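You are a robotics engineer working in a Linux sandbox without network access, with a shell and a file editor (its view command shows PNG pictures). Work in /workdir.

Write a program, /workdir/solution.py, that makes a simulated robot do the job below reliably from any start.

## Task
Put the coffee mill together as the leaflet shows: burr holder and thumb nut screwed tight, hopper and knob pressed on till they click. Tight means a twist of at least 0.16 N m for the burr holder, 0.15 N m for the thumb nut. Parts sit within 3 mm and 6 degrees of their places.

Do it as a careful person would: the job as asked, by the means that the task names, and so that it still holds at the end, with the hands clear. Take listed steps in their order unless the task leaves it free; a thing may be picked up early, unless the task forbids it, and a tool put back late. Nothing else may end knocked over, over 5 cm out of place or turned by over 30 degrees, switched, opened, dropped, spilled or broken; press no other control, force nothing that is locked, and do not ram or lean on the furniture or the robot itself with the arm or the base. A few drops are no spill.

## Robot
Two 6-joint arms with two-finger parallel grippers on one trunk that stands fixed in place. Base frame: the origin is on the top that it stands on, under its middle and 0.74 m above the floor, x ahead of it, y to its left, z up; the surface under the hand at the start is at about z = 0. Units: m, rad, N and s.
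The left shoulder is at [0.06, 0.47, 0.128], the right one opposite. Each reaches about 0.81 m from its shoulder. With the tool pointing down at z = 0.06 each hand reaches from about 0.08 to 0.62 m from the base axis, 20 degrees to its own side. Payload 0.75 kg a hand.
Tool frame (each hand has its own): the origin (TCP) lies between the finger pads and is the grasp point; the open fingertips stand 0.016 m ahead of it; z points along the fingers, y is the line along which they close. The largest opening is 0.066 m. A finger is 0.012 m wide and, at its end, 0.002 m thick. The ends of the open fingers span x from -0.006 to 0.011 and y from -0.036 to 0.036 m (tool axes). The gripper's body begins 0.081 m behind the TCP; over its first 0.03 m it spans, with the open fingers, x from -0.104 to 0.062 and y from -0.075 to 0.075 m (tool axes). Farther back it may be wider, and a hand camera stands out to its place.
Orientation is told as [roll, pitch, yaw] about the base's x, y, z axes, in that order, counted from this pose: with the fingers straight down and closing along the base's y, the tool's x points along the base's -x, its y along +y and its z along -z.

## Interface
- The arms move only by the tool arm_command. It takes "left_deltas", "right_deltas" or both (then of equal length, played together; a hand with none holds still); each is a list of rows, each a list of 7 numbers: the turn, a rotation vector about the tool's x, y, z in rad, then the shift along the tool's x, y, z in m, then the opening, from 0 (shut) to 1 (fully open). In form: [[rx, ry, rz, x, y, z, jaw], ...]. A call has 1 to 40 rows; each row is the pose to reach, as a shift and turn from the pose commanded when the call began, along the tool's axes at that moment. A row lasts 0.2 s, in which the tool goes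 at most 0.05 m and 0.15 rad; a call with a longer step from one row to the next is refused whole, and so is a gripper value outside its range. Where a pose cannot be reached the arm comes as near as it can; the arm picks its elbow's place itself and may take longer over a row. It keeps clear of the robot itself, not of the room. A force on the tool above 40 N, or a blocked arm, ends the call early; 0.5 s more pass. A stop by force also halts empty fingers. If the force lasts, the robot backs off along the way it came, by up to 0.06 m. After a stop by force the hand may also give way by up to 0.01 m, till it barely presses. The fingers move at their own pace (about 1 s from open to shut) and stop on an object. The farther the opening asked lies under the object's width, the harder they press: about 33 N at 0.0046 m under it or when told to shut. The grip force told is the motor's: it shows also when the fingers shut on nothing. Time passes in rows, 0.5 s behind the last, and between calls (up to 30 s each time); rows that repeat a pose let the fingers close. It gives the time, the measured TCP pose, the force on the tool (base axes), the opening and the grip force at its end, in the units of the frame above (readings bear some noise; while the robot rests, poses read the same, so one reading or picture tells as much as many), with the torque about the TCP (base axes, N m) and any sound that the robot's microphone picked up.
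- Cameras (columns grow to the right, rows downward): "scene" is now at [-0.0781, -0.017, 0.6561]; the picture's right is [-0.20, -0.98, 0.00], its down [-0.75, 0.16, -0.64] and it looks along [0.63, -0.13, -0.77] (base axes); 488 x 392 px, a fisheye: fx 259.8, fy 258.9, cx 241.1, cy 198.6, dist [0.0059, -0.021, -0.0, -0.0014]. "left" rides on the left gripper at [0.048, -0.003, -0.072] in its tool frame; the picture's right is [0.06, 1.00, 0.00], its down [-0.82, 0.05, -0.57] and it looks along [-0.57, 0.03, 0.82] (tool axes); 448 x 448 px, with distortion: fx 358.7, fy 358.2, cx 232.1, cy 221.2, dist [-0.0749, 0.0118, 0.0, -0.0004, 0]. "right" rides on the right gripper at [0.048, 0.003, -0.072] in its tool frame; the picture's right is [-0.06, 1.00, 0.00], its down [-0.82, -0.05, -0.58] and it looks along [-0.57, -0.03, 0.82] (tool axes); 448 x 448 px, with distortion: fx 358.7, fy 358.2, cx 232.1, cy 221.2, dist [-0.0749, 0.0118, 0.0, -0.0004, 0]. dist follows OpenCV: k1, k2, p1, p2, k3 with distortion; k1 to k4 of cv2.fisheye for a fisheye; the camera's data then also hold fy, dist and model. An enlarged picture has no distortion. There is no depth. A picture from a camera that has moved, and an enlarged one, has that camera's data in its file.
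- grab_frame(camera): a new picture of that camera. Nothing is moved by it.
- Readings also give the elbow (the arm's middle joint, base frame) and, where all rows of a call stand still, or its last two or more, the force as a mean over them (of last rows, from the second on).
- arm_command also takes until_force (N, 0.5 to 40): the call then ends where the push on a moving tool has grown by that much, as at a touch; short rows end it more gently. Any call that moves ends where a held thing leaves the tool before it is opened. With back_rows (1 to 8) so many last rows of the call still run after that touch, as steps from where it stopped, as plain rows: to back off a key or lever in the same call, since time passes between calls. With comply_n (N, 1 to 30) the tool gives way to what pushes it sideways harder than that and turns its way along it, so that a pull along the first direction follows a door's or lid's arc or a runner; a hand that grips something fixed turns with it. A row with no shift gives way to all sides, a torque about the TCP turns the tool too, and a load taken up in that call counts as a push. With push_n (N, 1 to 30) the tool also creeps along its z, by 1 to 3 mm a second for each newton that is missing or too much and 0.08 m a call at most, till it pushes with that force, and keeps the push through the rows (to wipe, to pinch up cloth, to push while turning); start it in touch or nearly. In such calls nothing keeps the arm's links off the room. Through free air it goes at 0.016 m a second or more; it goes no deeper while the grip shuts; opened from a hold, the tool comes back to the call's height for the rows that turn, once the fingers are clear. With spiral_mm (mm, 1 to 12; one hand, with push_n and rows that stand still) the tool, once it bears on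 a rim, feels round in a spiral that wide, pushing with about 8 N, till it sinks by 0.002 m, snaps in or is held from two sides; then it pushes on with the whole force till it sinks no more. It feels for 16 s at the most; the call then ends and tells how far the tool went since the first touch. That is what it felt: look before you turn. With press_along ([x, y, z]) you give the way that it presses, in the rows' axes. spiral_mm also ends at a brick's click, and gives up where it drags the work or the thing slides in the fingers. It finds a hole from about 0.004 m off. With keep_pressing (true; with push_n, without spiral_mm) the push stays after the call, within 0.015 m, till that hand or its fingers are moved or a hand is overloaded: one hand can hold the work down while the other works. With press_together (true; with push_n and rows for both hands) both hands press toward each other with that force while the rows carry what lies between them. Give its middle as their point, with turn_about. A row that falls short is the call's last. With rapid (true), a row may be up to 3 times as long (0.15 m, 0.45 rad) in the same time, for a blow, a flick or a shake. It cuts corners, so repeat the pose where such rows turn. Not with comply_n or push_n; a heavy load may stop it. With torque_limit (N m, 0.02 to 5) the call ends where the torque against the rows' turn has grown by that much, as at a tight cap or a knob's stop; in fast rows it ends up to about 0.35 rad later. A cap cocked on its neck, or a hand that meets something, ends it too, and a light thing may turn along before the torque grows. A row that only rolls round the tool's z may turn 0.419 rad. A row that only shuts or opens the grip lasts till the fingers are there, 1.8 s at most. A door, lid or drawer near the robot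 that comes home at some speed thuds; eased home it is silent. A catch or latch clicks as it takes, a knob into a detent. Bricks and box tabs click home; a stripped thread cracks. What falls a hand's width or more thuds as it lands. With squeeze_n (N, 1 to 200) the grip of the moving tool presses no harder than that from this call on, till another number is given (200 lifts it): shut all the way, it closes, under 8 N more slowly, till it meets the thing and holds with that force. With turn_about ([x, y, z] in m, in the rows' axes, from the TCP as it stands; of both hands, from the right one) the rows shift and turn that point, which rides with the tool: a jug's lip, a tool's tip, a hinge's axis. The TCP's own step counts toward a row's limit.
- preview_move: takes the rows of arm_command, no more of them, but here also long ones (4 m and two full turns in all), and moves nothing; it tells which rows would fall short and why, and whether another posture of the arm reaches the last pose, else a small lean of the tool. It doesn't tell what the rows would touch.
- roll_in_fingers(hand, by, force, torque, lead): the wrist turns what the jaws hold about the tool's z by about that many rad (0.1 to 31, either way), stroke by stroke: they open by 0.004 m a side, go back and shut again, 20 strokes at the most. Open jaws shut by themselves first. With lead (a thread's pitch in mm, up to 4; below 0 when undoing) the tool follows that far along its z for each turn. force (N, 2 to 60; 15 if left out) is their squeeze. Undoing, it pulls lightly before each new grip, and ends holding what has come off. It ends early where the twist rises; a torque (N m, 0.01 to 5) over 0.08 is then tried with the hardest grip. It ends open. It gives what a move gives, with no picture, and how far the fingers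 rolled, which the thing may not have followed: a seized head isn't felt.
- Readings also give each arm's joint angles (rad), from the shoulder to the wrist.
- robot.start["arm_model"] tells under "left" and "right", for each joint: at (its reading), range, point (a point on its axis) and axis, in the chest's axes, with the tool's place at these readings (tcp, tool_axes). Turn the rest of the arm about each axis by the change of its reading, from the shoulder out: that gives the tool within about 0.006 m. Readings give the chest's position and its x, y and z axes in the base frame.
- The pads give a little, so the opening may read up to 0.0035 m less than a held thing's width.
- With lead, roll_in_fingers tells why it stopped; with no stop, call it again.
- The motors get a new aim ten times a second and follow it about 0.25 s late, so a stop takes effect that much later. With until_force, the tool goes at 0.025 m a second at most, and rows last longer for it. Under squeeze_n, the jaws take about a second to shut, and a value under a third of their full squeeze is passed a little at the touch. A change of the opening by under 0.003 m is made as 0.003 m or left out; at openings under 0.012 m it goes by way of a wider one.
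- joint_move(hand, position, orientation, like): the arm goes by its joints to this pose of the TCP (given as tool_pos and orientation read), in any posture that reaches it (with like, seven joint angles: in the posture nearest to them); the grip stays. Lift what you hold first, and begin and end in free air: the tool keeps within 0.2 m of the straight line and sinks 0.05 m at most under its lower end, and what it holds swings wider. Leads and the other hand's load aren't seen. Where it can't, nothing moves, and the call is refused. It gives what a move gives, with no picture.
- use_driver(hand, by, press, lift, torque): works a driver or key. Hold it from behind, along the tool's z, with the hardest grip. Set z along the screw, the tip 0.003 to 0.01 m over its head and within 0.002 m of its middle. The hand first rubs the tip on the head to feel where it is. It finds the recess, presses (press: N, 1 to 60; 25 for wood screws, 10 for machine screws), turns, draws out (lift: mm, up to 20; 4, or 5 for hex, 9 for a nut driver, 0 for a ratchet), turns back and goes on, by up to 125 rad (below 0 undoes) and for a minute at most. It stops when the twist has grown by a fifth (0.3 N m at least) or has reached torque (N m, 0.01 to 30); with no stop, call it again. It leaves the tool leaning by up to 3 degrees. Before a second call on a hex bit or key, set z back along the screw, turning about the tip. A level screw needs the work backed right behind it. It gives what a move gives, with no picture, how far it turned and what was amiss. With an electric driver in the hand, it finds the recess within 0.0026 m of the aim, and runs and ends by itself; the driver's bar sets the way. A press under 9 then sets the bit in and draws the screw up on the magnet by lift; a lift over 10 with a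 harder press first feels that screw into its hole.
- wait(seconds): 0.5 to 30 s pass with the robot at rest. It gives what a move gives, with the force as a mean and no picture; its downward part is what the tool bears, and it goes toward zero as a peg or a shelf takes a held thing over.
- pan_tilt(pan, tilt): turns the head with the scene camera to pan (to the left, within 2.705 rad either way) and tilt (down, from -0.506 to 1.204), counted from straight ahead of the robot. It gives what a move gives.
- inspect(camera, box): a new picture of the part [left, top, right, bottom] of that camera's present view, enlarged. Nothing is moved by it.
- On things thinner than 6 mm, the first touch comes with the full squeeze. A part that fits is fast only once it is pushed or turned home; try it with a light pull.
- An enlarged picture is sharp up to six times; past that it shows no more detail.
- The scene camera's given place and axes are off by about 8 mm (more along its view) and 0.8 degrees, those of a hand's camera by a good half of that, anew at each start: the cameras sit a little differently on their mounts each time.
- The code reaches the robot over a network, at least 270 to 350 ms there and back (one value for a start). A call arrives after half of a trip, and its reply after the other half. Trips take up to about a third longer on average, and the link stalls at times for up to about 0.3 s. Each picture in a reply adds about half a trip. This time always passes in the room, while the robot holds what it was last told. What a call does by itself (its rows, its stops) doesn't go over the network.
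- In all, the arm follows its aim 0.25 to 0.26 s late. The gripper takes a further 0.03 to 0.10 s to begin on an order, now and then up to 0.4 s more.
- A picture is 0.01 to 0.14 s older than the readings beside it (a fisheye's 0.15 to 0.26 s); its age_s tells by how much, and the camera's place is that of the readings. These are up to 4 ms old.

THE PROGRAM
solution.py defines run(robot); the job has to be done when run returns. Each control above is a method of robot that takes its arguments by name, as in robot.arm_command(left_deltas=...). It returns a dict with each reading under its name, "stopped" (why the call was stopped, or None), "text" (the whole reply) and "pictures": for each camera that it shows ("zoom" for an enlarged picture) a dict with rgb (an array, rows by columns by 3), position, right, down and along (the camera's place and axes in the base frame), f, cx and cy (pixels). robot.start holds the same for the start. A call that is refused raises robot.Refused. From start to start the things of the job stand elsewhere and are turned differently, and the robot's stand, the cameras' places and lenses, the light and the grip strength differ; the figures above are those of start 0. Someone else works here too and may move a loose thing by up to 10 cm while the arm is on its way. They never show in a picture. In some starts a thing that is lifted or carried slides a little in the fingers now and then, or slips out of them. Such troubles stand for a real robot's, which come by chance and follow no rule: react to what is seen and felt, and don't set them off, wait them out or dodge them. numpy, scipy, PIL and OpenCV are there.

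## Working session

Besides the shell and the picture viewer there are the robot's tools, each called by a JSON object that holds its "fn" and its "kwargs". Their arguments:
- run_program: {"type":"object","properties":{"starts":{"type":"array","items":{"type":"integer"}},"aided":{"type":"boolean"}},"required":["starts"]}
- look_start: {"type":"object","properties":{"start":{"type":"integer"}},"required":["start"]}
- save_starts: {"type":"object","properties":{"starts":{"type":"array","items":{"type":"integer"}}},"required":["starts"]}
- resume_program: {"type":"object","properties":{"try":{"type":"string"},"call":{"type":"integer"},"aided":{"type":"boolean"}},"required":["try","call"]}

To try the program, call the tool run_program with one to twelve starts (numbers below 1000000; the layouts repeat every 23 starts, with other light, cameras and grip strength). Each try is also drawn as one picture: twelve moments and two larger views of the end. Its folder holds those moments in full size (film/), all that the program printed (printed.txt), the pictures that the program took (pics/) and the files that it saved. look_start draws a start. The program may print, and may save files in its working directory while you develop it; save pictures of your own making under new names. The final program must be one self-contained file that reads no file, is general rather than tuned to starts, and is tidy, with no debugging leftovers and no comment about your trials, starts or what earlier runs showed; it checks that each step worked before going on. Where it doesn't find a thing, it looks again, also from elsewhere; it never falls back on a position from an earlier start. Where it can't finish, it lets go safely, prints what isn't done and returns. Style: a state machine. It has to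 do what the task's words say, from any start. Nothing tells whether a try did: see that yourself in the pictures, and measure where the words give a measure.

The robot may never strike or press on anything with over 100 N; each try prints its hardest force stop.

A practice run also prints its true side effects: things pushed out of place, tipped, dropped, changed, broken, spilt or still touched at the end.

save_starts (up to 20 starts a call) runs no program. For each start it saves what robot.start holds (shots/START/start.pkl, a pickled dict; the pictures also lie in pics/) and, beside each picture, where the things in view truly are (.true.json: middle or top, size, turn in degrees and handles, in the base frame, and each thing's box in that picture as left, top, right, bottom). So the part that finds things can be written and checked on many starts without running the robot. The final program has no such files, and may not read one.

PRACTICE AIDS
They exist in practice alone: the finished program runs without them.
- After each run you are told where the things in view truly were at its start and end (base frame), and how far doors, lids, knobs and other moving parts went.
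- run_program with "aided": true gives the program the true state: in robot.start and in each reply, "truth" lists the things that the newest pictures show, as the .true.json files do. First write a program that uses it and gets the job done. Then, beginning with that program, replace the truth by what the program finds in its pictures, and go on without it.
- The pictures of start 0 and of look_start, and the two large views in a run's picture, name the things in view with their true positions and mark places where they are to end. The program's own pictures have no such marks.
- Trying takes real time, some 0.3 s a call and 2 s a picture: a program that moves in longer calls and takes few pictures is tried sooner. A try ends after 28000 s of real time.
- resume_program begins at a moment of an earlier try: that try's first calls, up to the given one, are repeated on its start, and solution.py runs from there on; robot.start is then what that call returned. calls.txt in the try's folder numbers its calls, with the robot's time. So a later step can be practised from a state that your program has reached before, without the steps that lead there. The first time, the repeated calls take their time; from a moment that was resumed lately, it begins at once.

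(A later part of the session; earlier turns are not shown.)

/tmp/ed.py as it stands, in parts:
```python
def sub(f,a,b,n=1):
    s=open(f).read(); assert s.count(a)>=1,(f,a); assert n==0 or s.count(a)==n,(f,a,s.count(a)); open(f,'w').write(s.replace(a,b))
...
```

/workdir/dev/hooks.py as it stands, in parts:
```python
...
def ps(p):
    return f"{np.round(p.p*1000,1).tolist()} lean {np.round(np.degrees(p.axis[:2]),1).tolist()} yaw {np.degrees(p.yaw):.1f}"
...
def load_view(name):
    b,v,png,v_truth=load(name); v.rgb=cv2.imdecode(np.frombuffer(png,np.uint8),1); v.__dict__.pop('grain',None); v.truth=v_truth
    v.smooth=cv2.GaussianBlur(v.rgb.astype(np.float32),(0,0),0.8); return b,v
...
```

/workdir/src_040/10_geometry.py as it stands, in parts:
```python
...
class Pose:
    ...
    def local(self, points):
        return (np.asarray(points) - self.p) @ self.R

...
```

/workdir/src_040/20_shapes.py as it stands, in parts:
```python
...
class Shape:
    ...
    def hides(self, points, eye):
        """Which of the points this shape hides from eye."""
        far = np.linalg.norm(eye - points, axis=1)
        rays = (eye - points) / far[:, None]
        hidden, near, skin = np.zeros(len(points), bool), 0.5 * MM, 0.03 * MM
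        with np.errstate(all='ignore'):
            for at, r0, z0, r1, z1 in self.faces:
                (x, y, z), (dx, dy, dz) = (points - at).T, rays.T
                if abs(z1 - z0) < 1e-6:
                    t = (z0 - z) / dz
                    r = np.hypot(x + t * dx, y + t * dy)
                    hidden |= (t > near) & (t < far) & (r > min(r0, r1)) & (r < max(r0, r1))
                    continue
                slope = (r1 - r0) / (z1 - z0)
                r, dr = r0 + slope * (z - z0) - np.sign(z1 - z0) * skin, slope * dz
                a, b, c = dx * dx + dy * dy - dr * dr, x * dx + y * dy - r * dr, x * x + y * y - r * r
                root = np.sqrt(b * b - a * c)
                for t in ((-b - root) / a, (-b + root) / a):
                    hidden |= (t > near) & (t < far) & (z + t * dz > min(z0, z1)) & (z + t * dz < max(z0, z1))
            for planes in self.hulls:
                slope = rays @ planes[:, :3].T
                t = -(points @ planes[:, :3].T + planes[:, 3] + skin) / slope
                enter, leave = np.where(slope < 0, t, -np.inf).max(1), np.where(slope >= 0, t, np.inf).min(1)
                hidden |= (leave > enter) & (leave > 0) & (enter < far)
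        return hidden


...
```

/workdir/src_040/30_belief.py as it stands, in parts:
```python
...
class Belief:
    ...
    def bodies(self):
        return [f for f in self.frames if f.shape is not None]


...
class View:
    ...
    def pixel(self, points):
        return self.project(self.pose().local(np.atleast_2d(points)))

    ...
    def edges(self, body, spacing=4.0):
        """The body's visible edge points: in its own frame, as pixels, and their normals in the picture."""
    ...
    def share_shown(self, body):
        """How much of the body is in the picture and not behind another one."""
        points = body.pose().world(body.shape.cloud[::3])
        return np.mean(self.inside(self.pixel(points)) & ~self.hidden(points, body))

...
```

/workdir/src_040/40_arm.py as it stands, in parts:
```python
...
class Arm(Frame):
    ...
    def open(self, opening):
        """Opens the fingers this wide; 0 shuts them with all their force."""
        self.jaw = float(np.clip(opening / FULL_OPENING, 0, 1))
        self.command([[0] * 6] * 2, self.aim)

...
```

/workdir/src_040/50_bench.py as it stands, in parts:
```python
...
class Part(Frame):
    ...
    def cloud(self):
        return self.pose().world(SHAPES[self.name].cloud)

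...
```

```bash
cd /workdir; cat dev/hooks.py; cat dev/build.py; cat dev/lib.py; cat dev/show.py; cat dev/t_cal.py; python3 dev/show.py 600 3 040_start111:12 040_start111:13 040_start111:18
```

```text
from PIL import Image
import pickle, time, os, glob, traceback
np.set_printoptions(precision=2,suppress=True,linewidth=200)
NAMES={'coffee mill jar':'jar','burr holder':'holder','mill spindle':'spindle','ring burr':'ring','mill hopper':'hopper','mill crank':'crank','thumb nut':'nut','crank knob':'knob'}
def truth_pose(t):
    p=np.array([*t['centre'][:2],t['foot_top_z'][0]]); R=about_z(t['yaw']*DEG)
    if t['name']=='mill crank': p=p-R[:,0]*0.0404
    return Pose(R,p)
def draw(view,bodies,scale=1):
    im=cv2.resize(view.rgb,None,fx=scale,fy=scale,interpolation=cv2.INTER_CUBIC)
    for b in bodies:
        if b.shape is None: continue
        _,uv,_=view.edges(b,max(2,7/scale))
        for u,v in (uv+0.5)*scale-0.5: cv2.circle(im,(int(round(u*4)),int(round(v*4))),3,(0,255,255),-1,cv2.LINE_AA,2)
    return Image.fromarray(im)
DEV=dict(calls=0,views=0,scores=[],truth={},seen={})
def dev_log(bench,*a):
    with open('log.txt','a') as f: print(f"[{DEV['calls']:3d} {bench.link.reply['t']:6.1f}]",*a,file=f)
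def ps(p):
    return f"{np.round(p.p*1000,1).tolist()} lean {np.round(np.degrees(p.axis[:2]),1).tolist()} yaw {np.degrees(p.yaw):.1f}"
class _P(pickle.Pickler):
    def persistent_id(self,o):
        if isinstance(o,type) and o.__name__ in globals() and globals()[o.__name__] is o: return ('c',o.__name__)
        if isinstance(o,State): return ('e',o.name)
        if o is DEV.get('robot') and o is not None: return ('r',)
        if isinstance(o,Spec): return ('p',[n for n,s in SPECS.items() if s is o][0])
        if isinstance(o,np.ndarray) and o.ndim==3 and o.size>100000: return ('n',)
        if isinstance(o,np.ndarray) and o.ndim==2 and o.size>100000: return ('n',)
        if isinstance(o,Shape):
            for n,s in SHAPES.items():
                if s is o: return ('s',n)
            return ('h',2*abs(o.lines[0][0][1])+0.00014)
class _U(pickle.Unpickler):
    def persistent_load(self,i):
        k=i[0]
        return globals()[i[1]] if k=='c' else SHAPES[i[1]] if k=='s' else State[i[1]] if k=='e' else SPECS[i[1]] if k=='p' else None if k=='n' else hand_shape(i[1]) if k=='h' else DEV.get('robot')
def save(o,name):
    with open(name,'wb') as f: _P(f).dump(o)
def load(name):
    with open(name,'rb') as f: return _U(f).load()
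def dev_score(part,score): DEV['scores'].append(f"{getattr(part,'name','hand')}:{score:.2f}")
def dev_before(bench): DEV['before']=bench.belief.snapshot()
def dev_scores(parts,scores,weights,gain=None):
    DEV['scores'].append(('' if gain is None else '| ')+' '.join(f"{p.name}:{s:.2f}"+(f"/{w*w:.0f}" if gain is None and (s<0.68) else '') for p,s,w in zip(parts,scores,weights))+('' if gain is None else f" gain {gain:.2f}"+('!' if gain>0.04 else '')))
def dev_follow(arm,path,heading,push):
    with open('follow.pkl','ab') as f: pickle.dump(dict(call=DEV['calls'],t=arm.link.reply['t'],side=arm.side,q0=DEV['q0'][0],aim0=arm.solve(DEV['q0'][1],DEV['q0'][0]),path=np.array(path),heading=heading,push=push,q=arm.q,trim=arm.trim.copy(),lag=arm.lag(path[-1],heading),mid=arm.lag(path[-1],0),load=arm.load and arm.load.name,reply={k:v for k,v in arm.link.reply.items() if k.startswith(arm.side)}),f)
def dev_spin(part,spin,scores): DEV['scores'].append(f"spin({part.name}):{np.degrees(spin):.0f}/{max(scores):.2f}/{np.median(scores):.2f}")
def dev_finds(bench,finds):
    DEV['finds']=finds
    if finds: dev_log(bench,'finds',' '.join(f"{p.name}:{s:.2f}@{q.p[0]*1000:.0f},{q.p[1]*1000:.0f}/{np.degrees(q.lean):.0f}" for s,q,_,p in sorted(finds,key=lambda f:-f[0]) if s>0.5))
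def dev_view(bench,view,bodies):
    DEV['views']+=1
    tag=f"v{DEV['views']:03d}_{view.camera.name[0]}_{'-'.join(getattr(b,'name','hand') for b in bodies)}"
    os.makedirs('views',exist_ok=True)
    view.before=DEV.pop('before',None)
    save((bench,view,cv2.imencode('.png',view.rgb)[1].tobytes(),dict(DEV['seen'])),'views/'+tag+'.pkl')
    dev_log(bench,'   ',tag[:6],' '.join(DEV['scores'])); DEV['scores'].clear()
def load_view(name):
    b,v,png,v_truth=load(name); v.rgb=cv2.imdecode(np.frombuffer(png,np.uint8),1); v.__dict__.pop('grain',None); v.truth=v_truth
    v.smooth=cv2.GaussianBlur(v.rgb.astype(np.float32),(0,0),0.8); return b,v
def dev_state(job):
    DEV['robot']=job.link.robot; name=job.to_do[0].name if job.to_do else '-'
    dev_log(job.bench,'STATE',job.state.name,name,job.worker.side,f'cpu {time.process_time():.0f}')
    save((job,{k:DEV[k] for k in('calls','views')}),f"cp_{DEV['calls']:04d}_{job.state.name}_{name}.pkl")
    if DEV.get('stop') and DEV['stop'](job): job.state=State.END; raise StopIteration
def dev_trace(t):
    if not isinstance(t,Trouble): traceback.print_exc()
def dev_miss(b,arm,g,tag=''):
    t=arm.tool.pose(); dev_log(b,'miss',tag,arm.side,(t.p-g.p)*1000,np.degrees(turn_vector(t.R@g.R.T)),dev_force(b,arm))
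def dev_force(b,arm):
    r=b.link.reply; s=arm.side
    return f"F {np.round(r.get(s+'_mean force',r[s+'_wrist_force']),1).tolist()} T {r[s+'_wrist_torque']}"
_call=Link.call
def _counted(self,name,**kw):
    DEV['calls']+=1
    r=_call(self,name,**kw)
    if r.get('truth') and r.get('pictures'):
        DEV['seen']={NAMES[t['name']]:t for t in r['truth'] if t['name'] in NAMES}; DEV['truth'].update(DEV['seen'])
    with open('replies.txt','a') as f: f.write(f"--- {DEV['calls']} {name} { {k:(v if 'deltas' not in k else len(v)) for k,v in kw.items()} }\n{r['text']}\n")
    if r.get('stopped') or r.get('heard'):
        with open('log.txt','a') as f: print(f"[{DEV['calls']:3d}] stopped:",r.get('stopped'),'heard:',r.get('heard'),file=f)
    return r
Link.call=_counted
def resume(robot,run,call,state=''):
    DEV['robot']=robot
    job,d=load(sorted(glob.glob(f'/workdir/runs/{run}*/cp_{call:04d}_{state}*.pkl'),key=os.path.getmtime)[-1]); DEV.update(d)
    job.link.robot=robot
    for c in job.bench.belief.frames:
        if isinstance(c,Camera): c.lens['rgb']=np.zeros((392,488,3) if c.name=='scene' else (448,448,3),np.uint8)
    return job
def run(robot):
    DEV['robot']=robot
    try: (resume(robot,*DEV['resume']) if 'resume' in DEV else Job(robot)).run()
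    except StopIteration: pass
"""build.py [exp.py]  -> solution.py (dev build with hooks);  build.py final -> clean build"""
import sys,glob,re
final=len(sys.argv)>1 and sys.argv[1]=='final'
parts=[open(f).read() for f in sorted(glob.glob('/workdir/src/[0-9]*.py'))]
s=''.join(parts)
if final:
    s=''.join(l for l in s.splitlines(True) if '#DEV' not in l)
    s=re.sub(r'\n{4,}','\n\n\n',s).rstrip()+'\n'
else:
    s+='\n'+open('/workdir/dev/hooks.py').read()
    for a in sys.argv[1:]:
        s+='\n'+(open(a).read() if a.endswith('.py') else a+'\n')
compile(s,'solution.py','exec')
open('/workdir/solution.py','w').write(s)
print(len(s.splitlines()),'lines')
import glob,pickle,json,sys
exec(''.join(open(f).read() for f in sorted(glob.glob('/workdir/src/[1-8]*.py'))),globals())
exec(open('/workdir/dev/hooks.py').read(),globals())
"""show.py size cols run:view[r] ...   (r = raw)"""
exec(open('/workdir/dev/lib.py').read())
from PIL import ImageDraw
size,cols=int(sys.argv[1]),int(sys.argv[2]); ims=[]
for a in sys.argv[3:]:
    d,a=a.split(':'); d=glob.glob(f'/workdir/runs/{d}')[0] if glob.glob(f'/workdir/runs/{d}') else glob.glob(f'/workdir/runs/{d}*')[0]
    n=int(''.join(c for c in a if c.isdigit())); f=glob.glob(f'{d}/views/v{n:03d}_*.pkl')[0]
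    b,v=load_view(f); names=[k for k in os.path.basename(f)[:-4].split('_')[2].split('-') if k]
    bodies=[] if 'r' in a else [v.camera.parent if k=='hand' else b.parts[k] for k in names]
    if 'h' in a: bodies+=[x.tool for x in b.arms]
    v.rgb=(255*(v.rgb/255.)**0.7).astype(np.uint8)
    im=draw(v,bodies,size/v.rgb.shape[1])
    if v.pose().R[2,1]>0.8: im=im.rotate(180)
    ImageDraw.Draw(im).text((2,2),os.path.basename(d)+' '+os.path.basename(f)[:-4],fill=(255,255,0)); ims.append(im)
out=Image.new('RGB',(size*cols,size*((len(ims)+cols-1)//cols)))
for i,im in enumerate(ims): out.paste(im,(i%cols*size,i//cols*size))
out.save('/tmp/m.png')
"""replay survey + calibration views of a run with the present code"""
exec(open('/workdir/dev/lib.py').read())
dev_view=lambda *a:None; dev_log=lambda *a:None
for d in sorted(glob.glob('/workdir/runs/'+sys.argv[1]+'*')):
    fs=sorted(glob.glob(d+'/views/v*')); b,v0=load_view(fs[0]); head=v0.camera; T={}
    head.place(None,head.nominal,slack(10,12,.9,.9)); fi=Finder(b); fi.head=head; head.look=lambda: v0; fi.find_trays()
    t0=time.time(); done=0; out=[]
    for f in fs[1:60]:
        o,v=load_view(f); T={**v.truth,**T}; name=v.camera.name; parts=os.path.basename(f)[:-4].split('_')[2].split('-')
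        if name=='scene' and (done or int(os.path.basename(f)[1:4])>5): continue
        for a,oa in zip(b.arms,o.arms): a.update(o.link.reply)
        v.belief=b.belief; v.camera=head if name=='scene' else b.arms[name=='right'].camera; DEV['scores'].clear()
        if name=='scene': fi.review(v)
        elif parts==['hand']: arm=b.arms[name=='right']; arm.camera.look=lambda *a: v; b.calibrate_camera(arm); done+=1
        elif 'jar' in parts and len(parts)>5:
            if name=='left' and done<2: continue
            if done>=2: fi.review(v); out.append(' '.join(DEV['scores'])); break
        else:
            ps_=[b.parts[k] for k in parts if b.parts[k].shape]; b.confirm(v,ps_); out.append(' '.join(DEV['scores']))
    e=np.array([(p.pose().p-truth_pose(T[k]).p)[:2]*1000 for k,p in b.parts.items() if p.shape is not None and k in T])
    print(os.path.basename(d),len(e),e.mean(0).round(1),e.std(0).round(1),[np.degrees(a.value).round(1).tolist() for a in b.arms],f'{time.time()-t0:.0f}s',flush=True)
    if len(sys.argv)>2: print('\n'.join('      '+x for x in out)); print(e.round(1).tolist())
```

View /tmp/m.png

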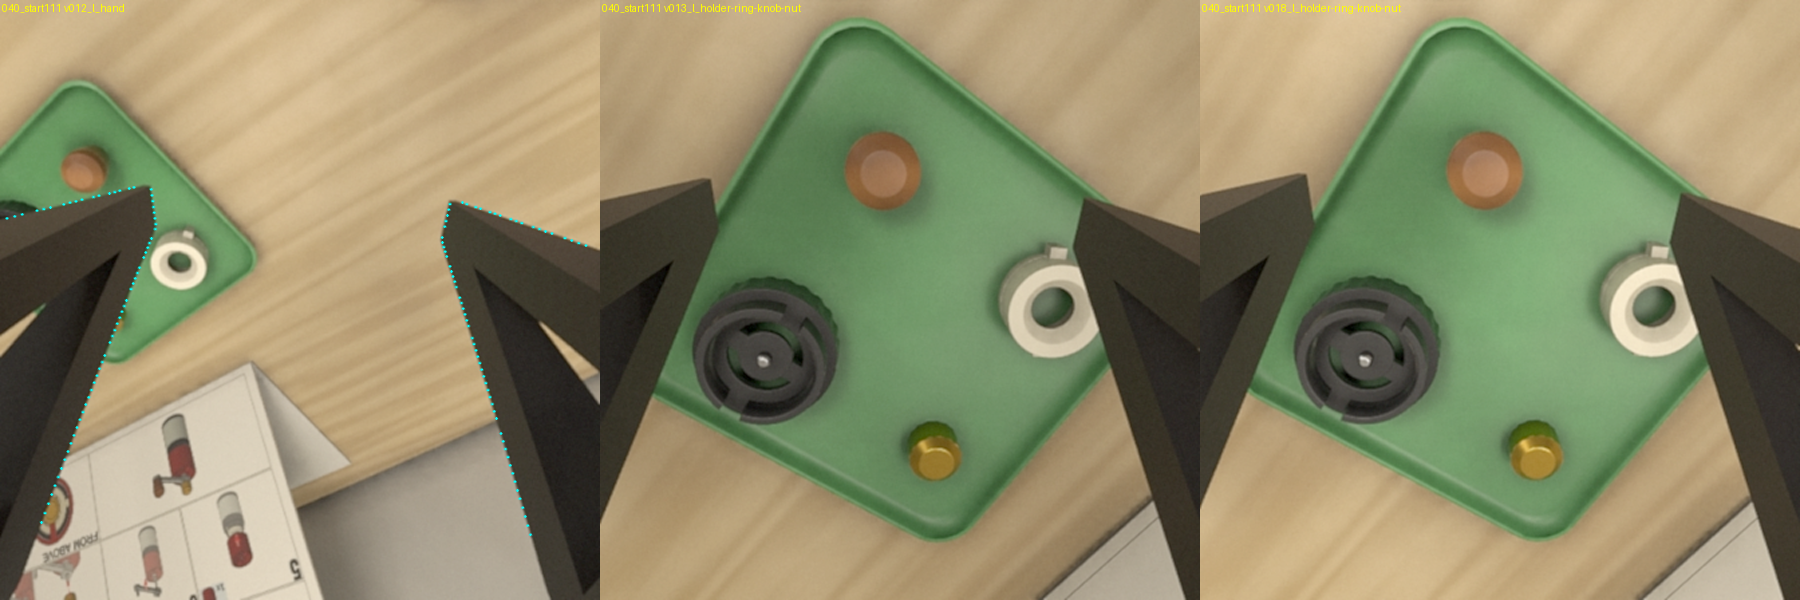

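```bash
cd /workdir; cat > /tmp/a.py <<'E'
exec(open('/workdir/dev/lib.py').read())
b,v=load_view(glob.glob('/workdir/runs/040_start111/views/v013*')[0])
print(ps(v.pose()), ps(v.aim), v.focal, v.centre, v.size)
for n,p in b.parts.items():
    print(n,ps(p.pose()), v.pixel(p.pose().p), v.share_shown(p), len(v.edges(p)[0]))
    pts=p.cloud()[::3]
    eye=v.pose().p
    for body in b.belief.bodies():
        pose=body.pose()
        h=body.shape.hides(pose.local(pts),pose.local(eye)).mean()
        if h>0: print('   hidden by',getattr(body,'name',body),h)
for a in b.arms: print(a.side,ps(a.tool.pose()),a.camera.value.p*1000,a.camera.nominal.p*1000)
E
python3 /tmp/a.py
```

```text
[280.7, 180.3, 248.9] lean [14.0, -14.1] yaw 41.8 [0.0, 0.0, 0.0] lean [0.0, 0.0] yaw 0.0 [443.3 443.3] [232.5 236.8] [448 448]
jar [312.9, -167.4, -0.0] lean [-0.0, 0.0] yaw -0.2 [[-55.49 478.55]] 0.0 0
   hidden by <__main__.Frame object at 0x7f3551fbee40> 1.0
   hidden by jar 0.5102880658436214
holder [302.0, 71.9, 4.0] lean [-0.0, -0.0] yaw -86.0 [[129.19 244.72]] 0.0 0
   hidden by <__main__.Frame object at 0x7f3551fbee40> 1.0
   hidden by holder 0.5458015267175572
spindle [383.4, -306.1, 4.0] lean [0.0, 0.0] yaw -7.5 [[-65.99 616.68]] 0.0 0
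   hidden by <__main__.Frame object at 0x7f3551fbee40> 1.0
   hidden by spindle 0.42016806722689076
ring [383.6, 161.2, 4.0] lean [-0.0, -0.0] yaw 122.9 [[333.99 224.  ]] 0.0 0
   hidden by <__main__.Frame object at 0x7f3551fbee40> 1.0
   hidden by ring 0.5583333333333333
hopper [380.3, -395.5, 4.0] lean [0.0, 0.0] yaw -0.0 [[-119.24  664.44]] 0.0 0
   hidden by <__main__.Frame object at 0x7f3551fbee40> 1.0
   hidden by spindle 0.18779342723004694
   hidden by hopper 0.568075117370892
crank [293.8, -316.5, 4.0] lean [0.0, -0.0] yaw -86.3 [[-174.07  577.04]] 0.0 0
   hidden by <__main__.Frame object at 0x7f3551fbee40> 1.0
   hidden by jar 0.051094890510948905
   hidden by crank 0.46715328467153283
nut [391.7, 74.4, 4.0] lean [0.0, 0.0] yaw 0.0 [[244.26 328.56]] 0.0 0
   hidden by <__main__.Frame object at 0x7f3551fbee40> 1.0
   hidden by nut 0.35
knob [293.8, 161.8, 4.0] lean [0.0, 0.0] yaw -0.8 [[219.17 118.03]] 0.0 0
   hidden by <__main__.Frame object at 0x7f3551fbee40> 1.0
   hidden by knob 0.47368421052631576
left [298.0, 160.1, 156.5] lean [-9.3, 11.3] yaw 128.7 [ 49.28  -1.05 -82.53] [ 47.    -3.52 -71.32]
right [321.5, -300.6, 251.2] lean [0.1, 0.1] yaw -145.3 [ 47.18   2.46 -70.94] [ 47.18   2.46 -70.94]
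```

```bash
cd /workdir; cat > /tmp/e.py <<'E'
exec(open('/workdir/dev/ed.py').read())
sub(S,"hidden |= (leave > enter) & (leave > 0) & (enter < far)","hidden |= (leave > enter) & (leave > 0) & (leave < far)")
E
cat dev/ed.py; grep -n "enter < far" src/*; grep -n -B14 -A25 "TROUBLE the right camera" runs/040_start120/log.txt | cut -c1-260
```

```text
def sub(f,a,b,n=1):
    s=open(f).read(); assert s.count(a)>=1,(f,a); assert n==0 or s.count(a)==n,(f,a,s.count(a)); open(f,'w').write(s.replace(a,b))
def span(f,a,b,new):
    s=open(f).read(); assert s.count(a)==1,(a,s.count(a)); i=s.index(a); j=s.index(b,i+1) if b else len(s); open(f,'w').write(s[:i]+new+s[j:])
G,S,B,A,N,F,J=['/workdir/src/'+x for x in '10_geometry.py 20_shapes.py 30_belief.py 40_arm.py 50_bench.py 60_finder.py 70_job.py'.split()]
src/20_shapes.py:99:                hidden |= (leave > enter) & (leave > 0) & (enter < far)
325-[432  879.8]     v166_l hopper:0.91 crank:0.73 nut:0.76
326-[432  879.8] line_up 86 [0.0, -0.5, 87.6] lean [-0.7, 0.5] yaw 50.8 want 45
327-[434  889.8]     v167_r hopper:0.83 crank:0.66/232 nut:0.88 | hopper:0.88 crank:0.69 nut:0.88 gain 0.03
328-[434  889.8] lower 80.8 [0.6, -0.0, 83.0] lean [0.3, 0.4] yaw 45.2 F [0.4, -2.7, 3.9] T [0.12, -0.02, 0.03]
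329-[436  898.3]     v168_r hopper:0.89 crank:0.00/244 nut:0.76 | hopper:0.87 crank:0.70 nut:0.78 gain 0.07!
330-[436  898.3] lower 75.5 [-1.3, -0.3, 76.1] lean [-1.2, -0.9] yaw 45.0 F [-1.5, 2.0, -0.3] T [-0.09, 0.09, 0.01]
331-[439  907.8] STATE CHECK nut left cpu 191
332-[440  907.8]     v169_r hopper:0.89 crank:0.65/229 nut:0.66/96 | hopper:0.90 crank:0.65 nut:0.93 gain 0.07!
333-[441  907.8]     v170_l hopper:0.98 crank:0.81 nut:0.90
334-[441  907.8] SEATING nut False [-0.4, -0.4, 76.1] lean [-0.8, -0.3] yaw 45.4
335-[441  907.8] STATE FASTEN nut left cpu 197
336-[441  907.8] travel right 1 5.0 [233.5, -263.0, 220.0] lean [21.1, 25.2] yaw -130.0
337-[443  921.3] travel right 1 5.0 [131.9, -138.9, 130.0] lean [11.1, 56.2] yaw -101.1
338-[445  925.0]     v171_r hopper:0.95 crank:0.00/137 | hopper:0.95 crank:0.53 gain 0.02
339:[445  925.0] TROUBLE the right camera does not show the crank
340-[445  925.0] STATE RECOVER nut left cpu 203
341-[447  934.2] TROUBLE the right hand cannot reach [ 0.12 -0.19  0.13]
342-[447  934.2] STATE RECOVER nut left cpu 203
343-[450  939.4] travel right 1 5.0 [278.5, -209.4, 200.0] lean [36.8, 43.9] yaw -130.0
344-[452  946.1] travel right 1 5.0 [116.9, -169.2, 159.3] lean [6.8, 32.1] yaw -102.0
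345-[454  949.4]     v172_r jar:0.73 holder:0.68 hopper:0.88 crank:0.74
346-[454  949.4] STATE CHECK nut left cpu 204
347-[455  949.4]     v173_r hopper:0.88 crank:0.69 nut:0.96
348-[456  949.4]     v174_l hopper:0.97 crank:0.82 nut:0.93
349-[456  949.4] SEATING nut False [-0.3, -0.3, 76.0] lean [-0.6, -0.3] yaw 45.0
350-[456  949.4] STATE FASTEN nut left cpu 205
351-[456  949.4] travel right 1 5.0 [233.5, -263.0, 220.0] lean [21.1, 25.2] yaw -130.0
352-[458  959.6] travel right 1 5.0 [132.2, -138.7, 130.1] lean [11.1, 56.2] yaw -101.2
353-[460  963.3]     v175_r hopper:0.98 crank:0.63/139 | hopper:0.99 crank:0.59 gain -0.02
354-[462  971.1]     v176_r hopper:0.95 crank:0.54/126 | hopper:1.00 crank:0.72 gain 0.12!
355-[465  979.1]     v177_r hopper:0.99 crank:0.74
356-[465  979.1] miss level right [ 0.9   0.63 -0.05] [-0.    0.09 -0.22] F [-0.4, -1.3, -0.6] T [0.06, -0.04, 0.0]
357-[465  979.1] travel left 1 3.1 [159.0, -2.6, 206.5] lean [0.0, -0.0] yaw -98.8
358-[468  986.6]     v178_l nut:0.89
359-[470  989.0]     v179_l nut:0.93
360-[472  991.8]     v180_l nut:0.86
361-[472  991.8] miss grip left [-0.11  0.43 -0.09] [-0.16 -0.02 -0.14] F [-0.1, -1.1, -1.0] T [0.0, 0.01, 0.03]
362-[473  994.2] width nut 0.0227 31.0
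363-[476 1002.0] stroke False 5.78 5.59 F [0.3, 3.0, -1.1] T [-0.16, -0.09, 0.02]
364-[481 1010.3]     v181_r hopper:0.97 crank:0.62/109 | hopper:0.99 crank:0.73 gain 0.07!
```

```bash
cd /workdir; grep -n -B12 -A14 "TROUBLE" runs/040_start112/log.txt | cut -c1-300
```

```text
252-[328] stopped: None heard: snap
253-[328  650.4] press 22 F [-0.4, -1.5, 18.8] T [0.21, 0.04, -0.02]  snap
254-[330  655.2] STATE CHECK hopper right cpu 109
255-[331  655.2]     v129_l holder:0.82 spindle:0.83 hopper:0.84
256-[332  655.2]     v130_r holder:0.72 spindle:0.73 hopper:0.94
257-[332  655.2] SEATING hopper True [0.2, -0.0, 17.3] lean [-0.1, -0.1] yaw -120.0
258-[332  655.2] STATE PREPARE crank right cpu 110
259-[332  655.2] travel left 1 5.0 [110.8, 166.3, 155.6] lean [6.8, -32.2] yaw 101.9
260-[333  659.0] STATE PICK crank right cpu 110
261-[333  659.0] travel right 2 5.0 [289.1, -248.6, 86.3] lean [-0.0, -0.0] yaw -100.5
262-[335  666.6]     v131_r 
263-[337  669.2]     v132_r crank:0.00/128 | crank:0.00 gain 0.00
264:[337  669.2] TROUBLE the crank is not under the right hand
265-[337  669.2] STATE RECOVER crank right cpu 111
266-[340  673.4]     v133_l jar:0.85 holder:0.62/86 spindle:0.81 hopper:0.74 | jar:0.90 holder:0.59 spindle:0.86 hopper:0.90 gain 0.08!
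267-[340  673.4] STATE CHECK crank right cpu 113
268-[340  673.4] STATE PREPARE crank right cpu 113
269-[340  673.4] STATE SEARCH crank right cpu 113
270-[340  673.4] travel left 1 5.0 [320.0, 300.0, 250.0] lean [0.0, 0.0] yaw 145.6
271-[341  680.5] travel right 1 5.0 [320.0, -300.0, 250.0] lean [0.0, 0.0] yaw -145.6
272-[344  685.2] finds crank:0.86@359,-284/0 crank:0.59@334,-361/0
273-[344  685.2]     v134_s nut:1.00 knob:0.99  spin(crank):0/0.64/0.04
274-[344  685.2]     v135_s 
275-[344  685.2] STATE PREPARE crank right cpu 122
276-[344  685.2] travel left 1 5.0 [111.0, 165.0, 155.6] lean [6.8, -32.2] yaw 101.8
277-[345  700.0] STATE PICK crank right cpu 122
278-[345  700.0] travel right 1 5.0 [359.4, -282.4, 86.3] lean [0.0, 0.0] yaw -108.4
```

```bash
cd /workdir; python3 /tmp/e.py; python3 dev/show.py 600 3 040_start120:171 040_start120:175 040_start120:176 040_start120:177 040_start112:131 040_start112:132
```

```text
(no output)
```

View /tmp/m.png

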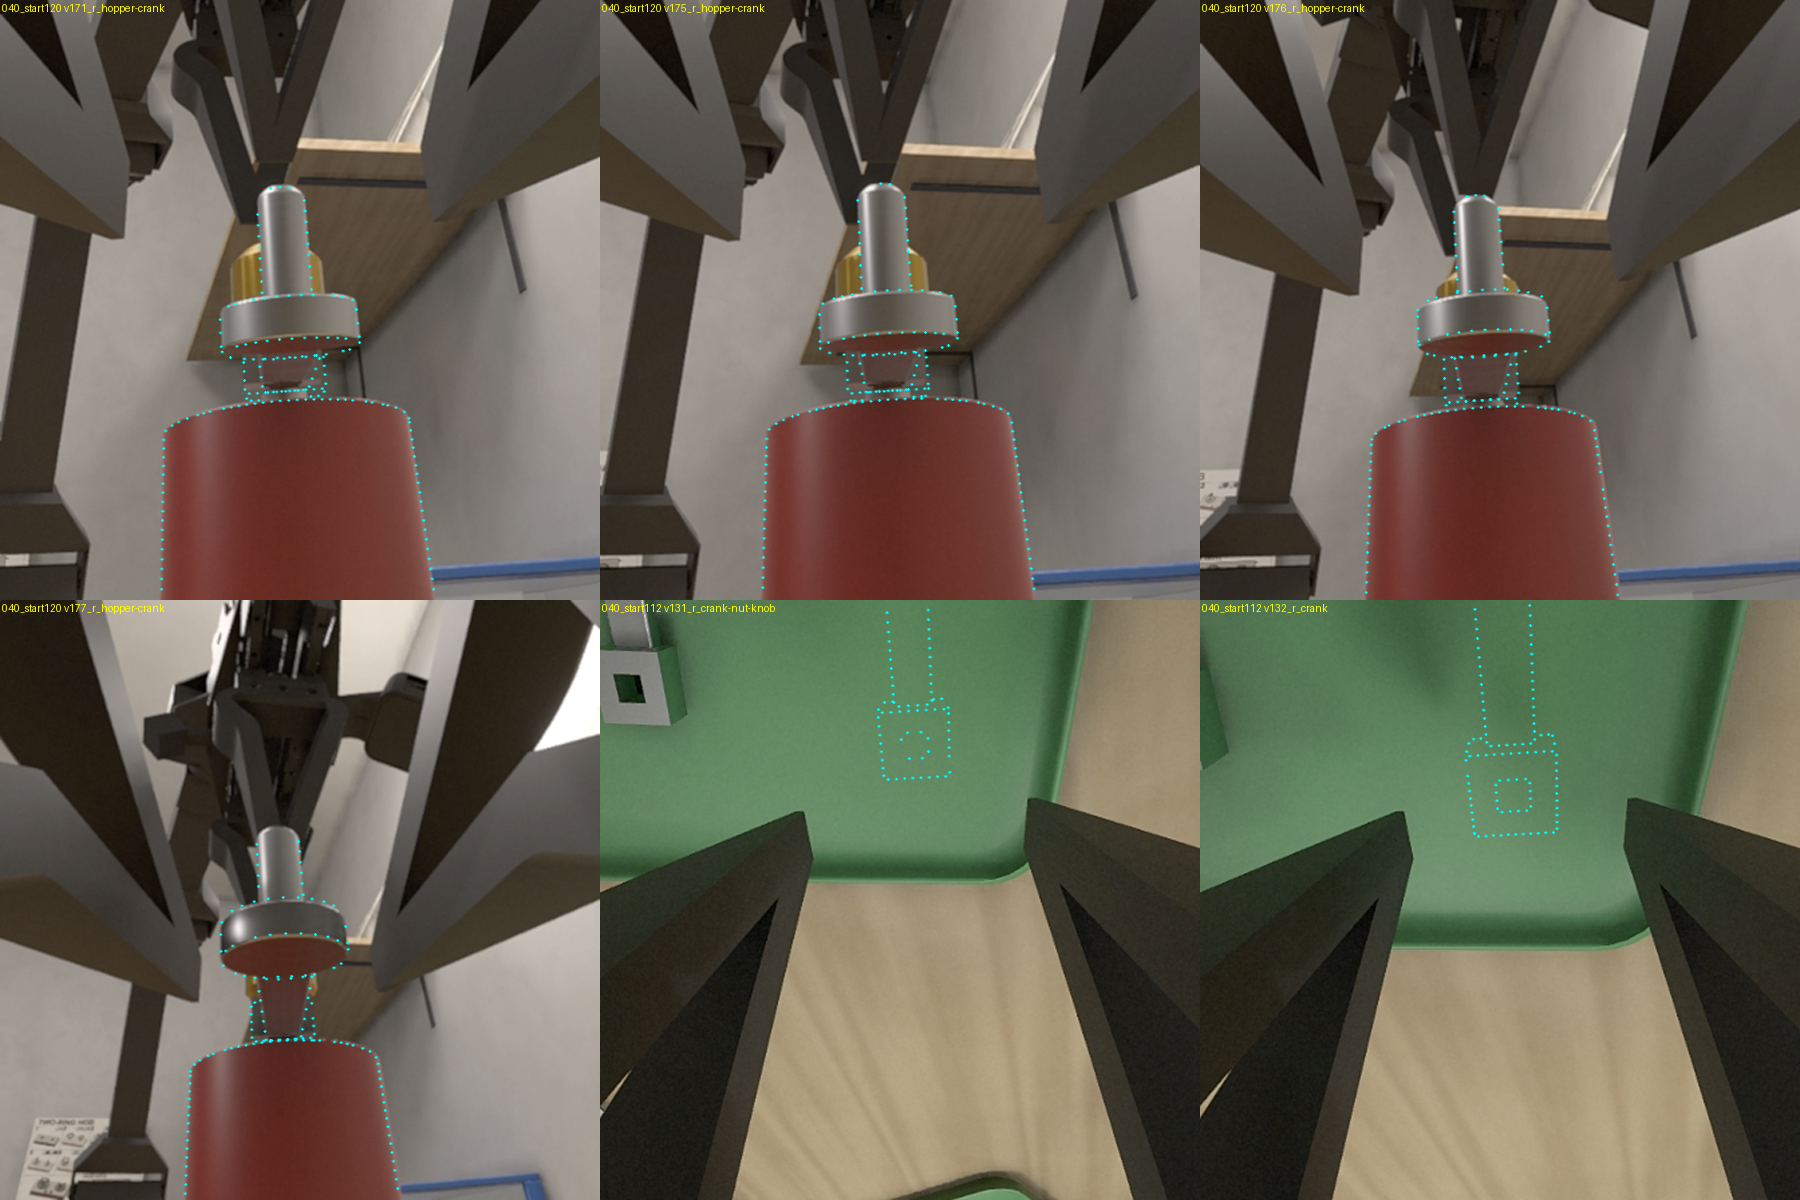

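```bash
cd /workdir; for s in 114 117 118; do echo == $s; grep -n -B3 -A8 "TROUBLE" runs/040_start$s/log.txt | cut -c1-260; grep finds runs/040_start$s/log.txt | head -2| cut -c1-260; done
```

```text
== 114
38-[ 34   98.8] travel right 1 5.0 [312.6, -199.6, 128.0] lean [0.0, -0.0] yaw -134.4
39-[ 36  102.5] finds 
40-[ 36  102.5]     v020_r jar:0.00/173 nut:1.00 | jar:0.00 nut:1.00 gain 0.00
41:[ 36  102.5] TROUBLE not in its place any more: jar
42-[ 36  102.5] STATE SEARCH jar right cpu 32
43-[ 36  102.5] travel left 1 5.0 [320.0, 300.0, 250.0] lean [0.0, 0.0] yaw 145.6
44-[ 37  109.5] travel right 1 5.0 [320.0, -300.0, 250.0] lean [0.0, 0.0] yaw -145.6
45-[ 40  113.1] finds 
46-[ 40  113.1]     v021_s holder:0.76 ring:0.93 nut:0.98 knob:0.95 spindle:0.89 hopper:0.94 crank:0.81 spin(holder):0/0.68/0.63 spin(ring):22/0.81/0.79 spin(spindle):10/0.59/0.56 spin(crank):0/0.59/0.04
47-[ 40  113.1]     v022_s 
48-[ 48  113.1] finds jar:0.72@407,-195/0
49-[ 48  113.1]     v023_s holder:0.76 nut:0.97 holder:0.83 ring:0.93 knob:0.97 holder:0.85 knob:0.98 spindle:0.89 hopper:0.97 crank:0.78 crank:0.81   spin(holder):2/0.68/0.64 spin(holder):-2/0.66/0.60 spin(ring):-54/0.81/0.79 spin(holder):0/0.59/0.56 spin(spi
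[  9   11.3] finds hopper:0.86@379,-498/0 spindle:0.84@369,-407/0 knob:0.84@283,59/0 ring:0.81@371,35/0 crank:0.79@280,-430/0 nut:0.78@356,-52/0 spindle:0.78@369,-406/0 holder:0.56@267,-31/0 crank:0.54@295,-504/0
[ 17   11.3] finds holder:0.82@259,-30/0 jar:0.78@298,-195/0 holder:0.77@259,-30/0 holder:0.74@259,-30/0 holder:0.73@259,-30/0
== 117
128-[164  358.4] travel right 1 5.0 [400.0, -272.2, 143.3] lean [-0.0, -0.0] yaw -122.6
129-[166  363.2] finds 
130-[166  363.2]     v062_r spin(holder):0/0.69/0.64 spindle:0.80 crank:0.00/131 | spindle:0.86 crank:0.00 gain 0.03 spin(spindle):2/0.69/0.63
131:[166  363.2] TROUBLE not in its place any more: crank
132-[166  363.2] STATE SEARCH spindle right cpu 89
133-[166  363.2] travel left 1 5.0 [320.0, 300.0, 250.0] lean [0.0, 0.0] yaw 145.6
134-[167  373.1] travel right 1 5.0 [320.0, -300.0, 250.0] lean [0.0, 0.0] yaw -145.6
135-[170  376.8] finds crank:0.79@310,-256/0 crank:0.53@291,-334/0
136-[170  376.8]     v063_s ring:0.90 nut:1.00 knob:0.96 spindle:0.84 hopper:0.94 spin(ring):-8/0.80/0.77 spin(spindle):-12/0.56/0.51 spin(crank):0/0.62/0.02
137-[170  376.8]     v064_s 
138-[170  376.8] STATE PREPARE spindle right cpu 98
139-[170  376.8] travel left 1 5.0 [110.8, 177.3, 163.5] lean [6.8, -32.2] yaw 101.9
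--
169-[206  452.7] travel left 1 5.0 [372.7, 178.1, 82.5] lean [-0.0, -0.0] yaw 155.7
170-[208  457.2] finds 
171-[208  457.2]     v079_l spin(spindle):0/0.73/0.66 ring:0.00/168 | ring:0.00 gain 0.00
172:[208  457.2] TROUBLE not in its place any more: ring
173-[208  457.2] STATE SEARCH ring left cpu 105
174-[208  457.2] travel left 1 5.0 [320.0, 300.0, 250.0] lean [0.0, 0.0] yaw 145.6
175-[209  462.5] travel right 1 5.0 [320.0, -300.0, 250.0] lean [0.0, 0.0] yaw -145.6
176-[212  466.7] finds ring:0.92@358,117/0
177-[212  466.7]     v080_s nut:1.00 knob:0.95 hopper:0.95 crank:0.82 spin(crank):0/0.62/0.02 spin(ring):62/0.81/0.78
178-[212  466.7]     v081_s 
179-[212  466.7] STATE PREPARE ring left cpu 108
180-[212  466.7] travel right 1 5.0 [116.8, -178.0, 163.2] lean [6.7, 32.2] yaw -101.8
[  9   11.9] finds hopper:0.93@370,-351/0 ring:0.90@361,187/0 nut:0.85@397,108/0 holder:0.81@313,76/0 crank:0.81@309,-250/0 crank:0.80@309,-250/0 holder:0.80@313,76/0 knob:0.79@276,158/0 spindle:0.76@399,-266/0 crank:0.57@290,-329/0
[ 17   11.9] finds jar:0.95@285,-126/0 jar:0.78@286,-126/0
== 118
148-[173  379.2] travel left 1 5.0 [378.2, 207.1, 82.4] lean [0.0, 0.0] yaw 147.8
149-[175  383.6] finds 
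150-[175  383.6]     v071_l spin(spindle):2/0.72/0.65 ring:0.00/161 | ring:0.00 gain 0.00
151:[175  383.6] TROUBLE not in its place any more: ring
152-[175  383.6] STATE SEARCH ring left cpu 75
153-[175  383.6] travel left 1 5.0 [320.0, 300.0, 250.0] lean [0.0, 0.0] yaw 145.6
154-[176  388.8] travel right 1 5.0 [320.0, -300.0, 250.0] lean [0.0, 0.0] yaw -145.6
155-[179  393.6] finds ring:0.89@321,183/0
156-[179  393.6]     v072_s nut:1.00 knob:0.97 hopper:0.95 crank:0.78 spin(crank):0/0.64/0.03 spin(ring):-64/0.80/0.78
157-[179  393.6]     v073_s 
158-[179  393.6] STATE PREPARE ring left cpu 78
159-[179  393.6] travel right 1 5.0 [112.2, -170.3, 157.3] lean [6.9, 32.1] yaw -102.2
[  9   11.1] finds hopper:0.85@374,-239/0 knob:0.84@297,235/0 nut:0.81@387,138/0 crank:0.71@296,-152/0 crank:0.70@296,-152/0 ring:0.70@389,227/0 spindle:0.68@387,-151/0 holder:0.65@295,143/0 crank:0.51@292,-231/0
[ 17   11.1] finds jar:0.92@294,-21/0 jar:0.76@293,-21/0
```

```bash
cd /workdir; python3 dev/show.py 700 2 040_start117:62 040_start117:63; sed -n 1,40p runs/040_start117/log.txt | cut -c1-200; grep -n "crank" runs/040_start117/log.txt | cut -c1-200 | head -20
```

```text
[  0    0.0] STATE START jar left cpu 0
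[  2    1.9] travel left 1 5.0 [320.0, 300.0, 250.0] lean [0.0, 0.0] yaw 145.6
[  3    6.2] travel right 1 5.0 [320.0, -300.0, 250.0] lean [0.0, 0.0] yaw -145.6
[  7   11.9]     v001_s 
[  7   11.9] STATE SEARCH jar left cpu 1
[  9   11.9] finds hopper:0.93@370,-351/0 ring:0.90@361,187/0 nut:0.85@397,108/0 holder:0.81@313,76/0 crank:0.81@309,-250/0 crank:0.80@309,-250/0 holder:0.80@313,76/0 knob:0.79@276,158/0 spindle:0.76@
[  9   11.9]     v002_s   spin(ring):68/0.61/0.58 spin(holder):-66/0.47/0.45 spin(crank):-4/0.34/-0.01 spin(spindle):-20/0.53/0.48
[  9   11.9]     v003_s 
[ 17   11.9] finds jar:0.95@285,-126/0 jar:0.78@286,-126/0
[ 17   11.9]     v004_s spindle:0.85  holder:0.84 ring:0.88 nut:0.96 knob:1.00 knob:0.92 spindle:0.88 hopper:0.95 crank:0.74 crank:0.85   spin(spindle):-4/0.56/0.51 spin(holder):0/0.68/0.62 spin(ring)
[ 17   11.9]     v005_s 
[ 17   11.9]     v006_s 
[ 17   11.9]     v007_s 
[ 17   11.9]     v008_s 
[ 17   11.9]     v009_s 
[ 17   11.9]     v010_s 
[ 17   11.9]     v011_s 
[ 17   11.9] STATE CALIBRATE jar left cpu 24
[ 18   11.9]     v012_l hand:1.00
[ 18   11.9] travel left 1 5.0 [285.0, 177.0, 174.9] lean [-9.4, 11.5] yaw 129.2
[ 20   45.0]     v013_l holder:0.85 ring:0.97 knob:0.95 nut:0.95
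[ 20   45.0] travel left 1 5.0 [372.9, 219.0, 161.1] lean [2.6, 4.3] yaw 59.2
[ 22   51.1]     v014_l holder:0.87 ring:0.93 knob:0.84 nut:0.84
[ 22   51.1] travel left 1 5.0 [249.0, 92.9, 161.1] lean [-4.7, -1.6] yaw -160.8
[ 24   59.0]     v015_l holder:0.84 ring:0.89 knob:0.80 nut:0.97
[ 24   59.0] travel left 1 5.0 [320.0, 300.0, 250.0] lean [0.0, 0.0] yaw 145.6
[ 26   65.6]     v016_r hand:0.86 hand:0.86 hand:0.57 hand:0.92 hand:0.53
[ 26   65.6] travel right 1 5.0 [300.1, -324.9, 176.3] lean [-12.8, -7.5] yaw -149.5
[ 28   72.8]     v017_r hopper:0.96 crank:0.52/105 spindle:0.89 | hopper:0.96 crank:0.53 spindle:0.89 gain 0.00
[ 28   72.8] travel right 1 5.0 [288.0, -231.0, 162.1] lean [-3.8, 3.2] yaw 140.5
[ 30   79.6]     v018_r hopper:0.95 crank:0.00/174 spindle:0.78 | hopper:0.95 crank:0.00 spindle:0.77 gain -0.01
[ 30   79.6] travel right 1 5.0 [372.7, -388.7, 162.1] lean [0.9, -4.9] yaw -79.5
[ 32   88.8]     v019_r hopper:0.96 crank:0.00/121 spindle:0.92 | hopper:0.95 crank:0.00 spindle:0.91 gain -0.01
[ 32   88.8] travel right 1 5.0 [320.0, -300.0, 250.0] lean [0.0, 0.0] yaw -145.6
[ 33   95.6] STATE PREPARE jar left cpu 33
[ 33   95.6] travel left 1 5.0 [111.6, 175.9, 163.6] lean [6.9, -32.1] yaw 102.0
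[ 34  100.1] STATE PICK jar right cpu 34
[ 34  100.1] travel right 1 5.0 [293.4, -130.9, 128.0] lean [-0.0, 0.0] yaw -120.0
[ 36  104.1]     v020_r jar:0.90 holder:0.83 ring:0.72 nut:0.59/34 | jar:0.90 holder:0.80 ring:0.88 nut:1.00 gain 0.08! spin(holder):2/0.66/0.62 spin(ring):78/0.68/0.63
[ 36  104.1] travel right 1 5.0 [292.5, -130.5, 128.0] lean [-0.0, -0.0] yaw -118.6
6:[  9   11.9] finds hopper:0.93@370,-351/0 ring:0.90@361,187/0 nut:0.85@397,108/0 holder:0.81@313,76/0 crank:0.81@309,-250/0 crank:0.80@309,-250/0 holder:0.80@313,76/0 knob:0.79@276,158/0 spindle:0.7
7:[  9   11.9]     v002_s   spin(ring):68/0.61/0.58 spin(holder):-66/0.47/0.45 spin(crank):-4/0.34/-0.01 spin(spindle):-20/0.53/0.48
10:[ 17   11.9]     v004_s spindle:0.85  holder:0.84 ring:0.88 nut:0.96 knob:1.00 knob:0.92 spindle:0.88 hopper:0.95 crank:0.74 crank:0.85   spin(spindle):-4/0.56/0.51 spin(holder):0/0.68/0.62 spin(ri
29:[ 28   72.8]     v017_r hopper:0.96 crank:0.52/105 spindle:0.89 | hopper:0.96 crank:0.53 spindle:0.89 gain 0.00
31:[ 30   79.6]     v018_r hopper:0.95 crank:0.00/174 spindle:0.78 | hopper:0.95 crank:0.00 spindle:0.77 gain -0.01
33:[ 32   88.8]     v019_r hopper:0.96 crank:0.00/121 spindle:0.92 | hopper:0.95 crank:0.00 spindle:0.91 gain -0.01
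130:[166  363.2]     v062_r spin(holder):0/0.69/0.64 spindle:0.80 crank:0.00/131 | spindle:0.86 crank:0.00 gain 0.03 spin(spindle):2/0.69/0.63
131:[166  363.2] TROUBLE not in its place any more: crank
135:[170  376.8] finds crank:0.79@310,-256/0 crank:0.53@291,-334/0
136:[170  376.8]     v063_s ring:0.90 nut:1.00 knob:0.96 spindle:0.84 hopper:0.94 spin(ring):-8/0.80/0.77 spin(spindle):-12/0.56/0.51 spin(crank):0/0.62/0.02
177:[212  466.7]     v080_s nut:1.00 knob:0.95 hopper:0.95 crank:0.82 spin(crank):0/0.62/0.02 spin(ring):62/0.81/0.78
272:[329  699.4] STATE PREPARE crank right cpu 172
273:[329  699.4] STATE PICK crank right cpu 172
276:[333  716.8]     v129_r crank:0.95
277:[335  720.0]     v130_r crank:0.92
279:[337  723.8] width crank 0.0179 29.4
280:[338  723.8]     v131_r crank:0.94
281:[338  723.8] STATE INSERT crank right cpu 173
283:[341  733.5]     v132_l hopper:0.75 spindle:0.81 crank:0.95
284:[342  733.5]     v133_r hopper:0.97 crank:0.88
```

View /tmp/m.png

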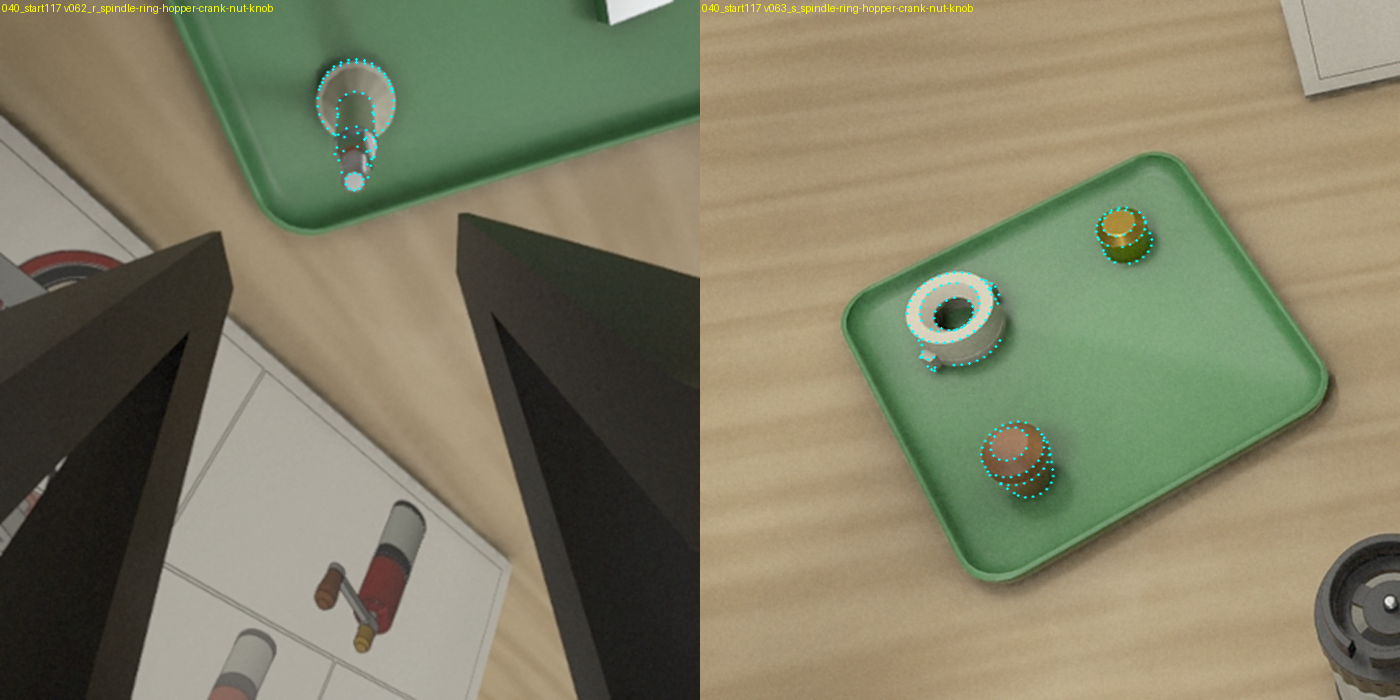

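```bash
cd /workdir; python3 dev/show.py 600 3 040_start117:16 040_start117:17 040_start117:18 040_start117:19 040_start117:3 040_start117:64
```

```text
(no output)
```

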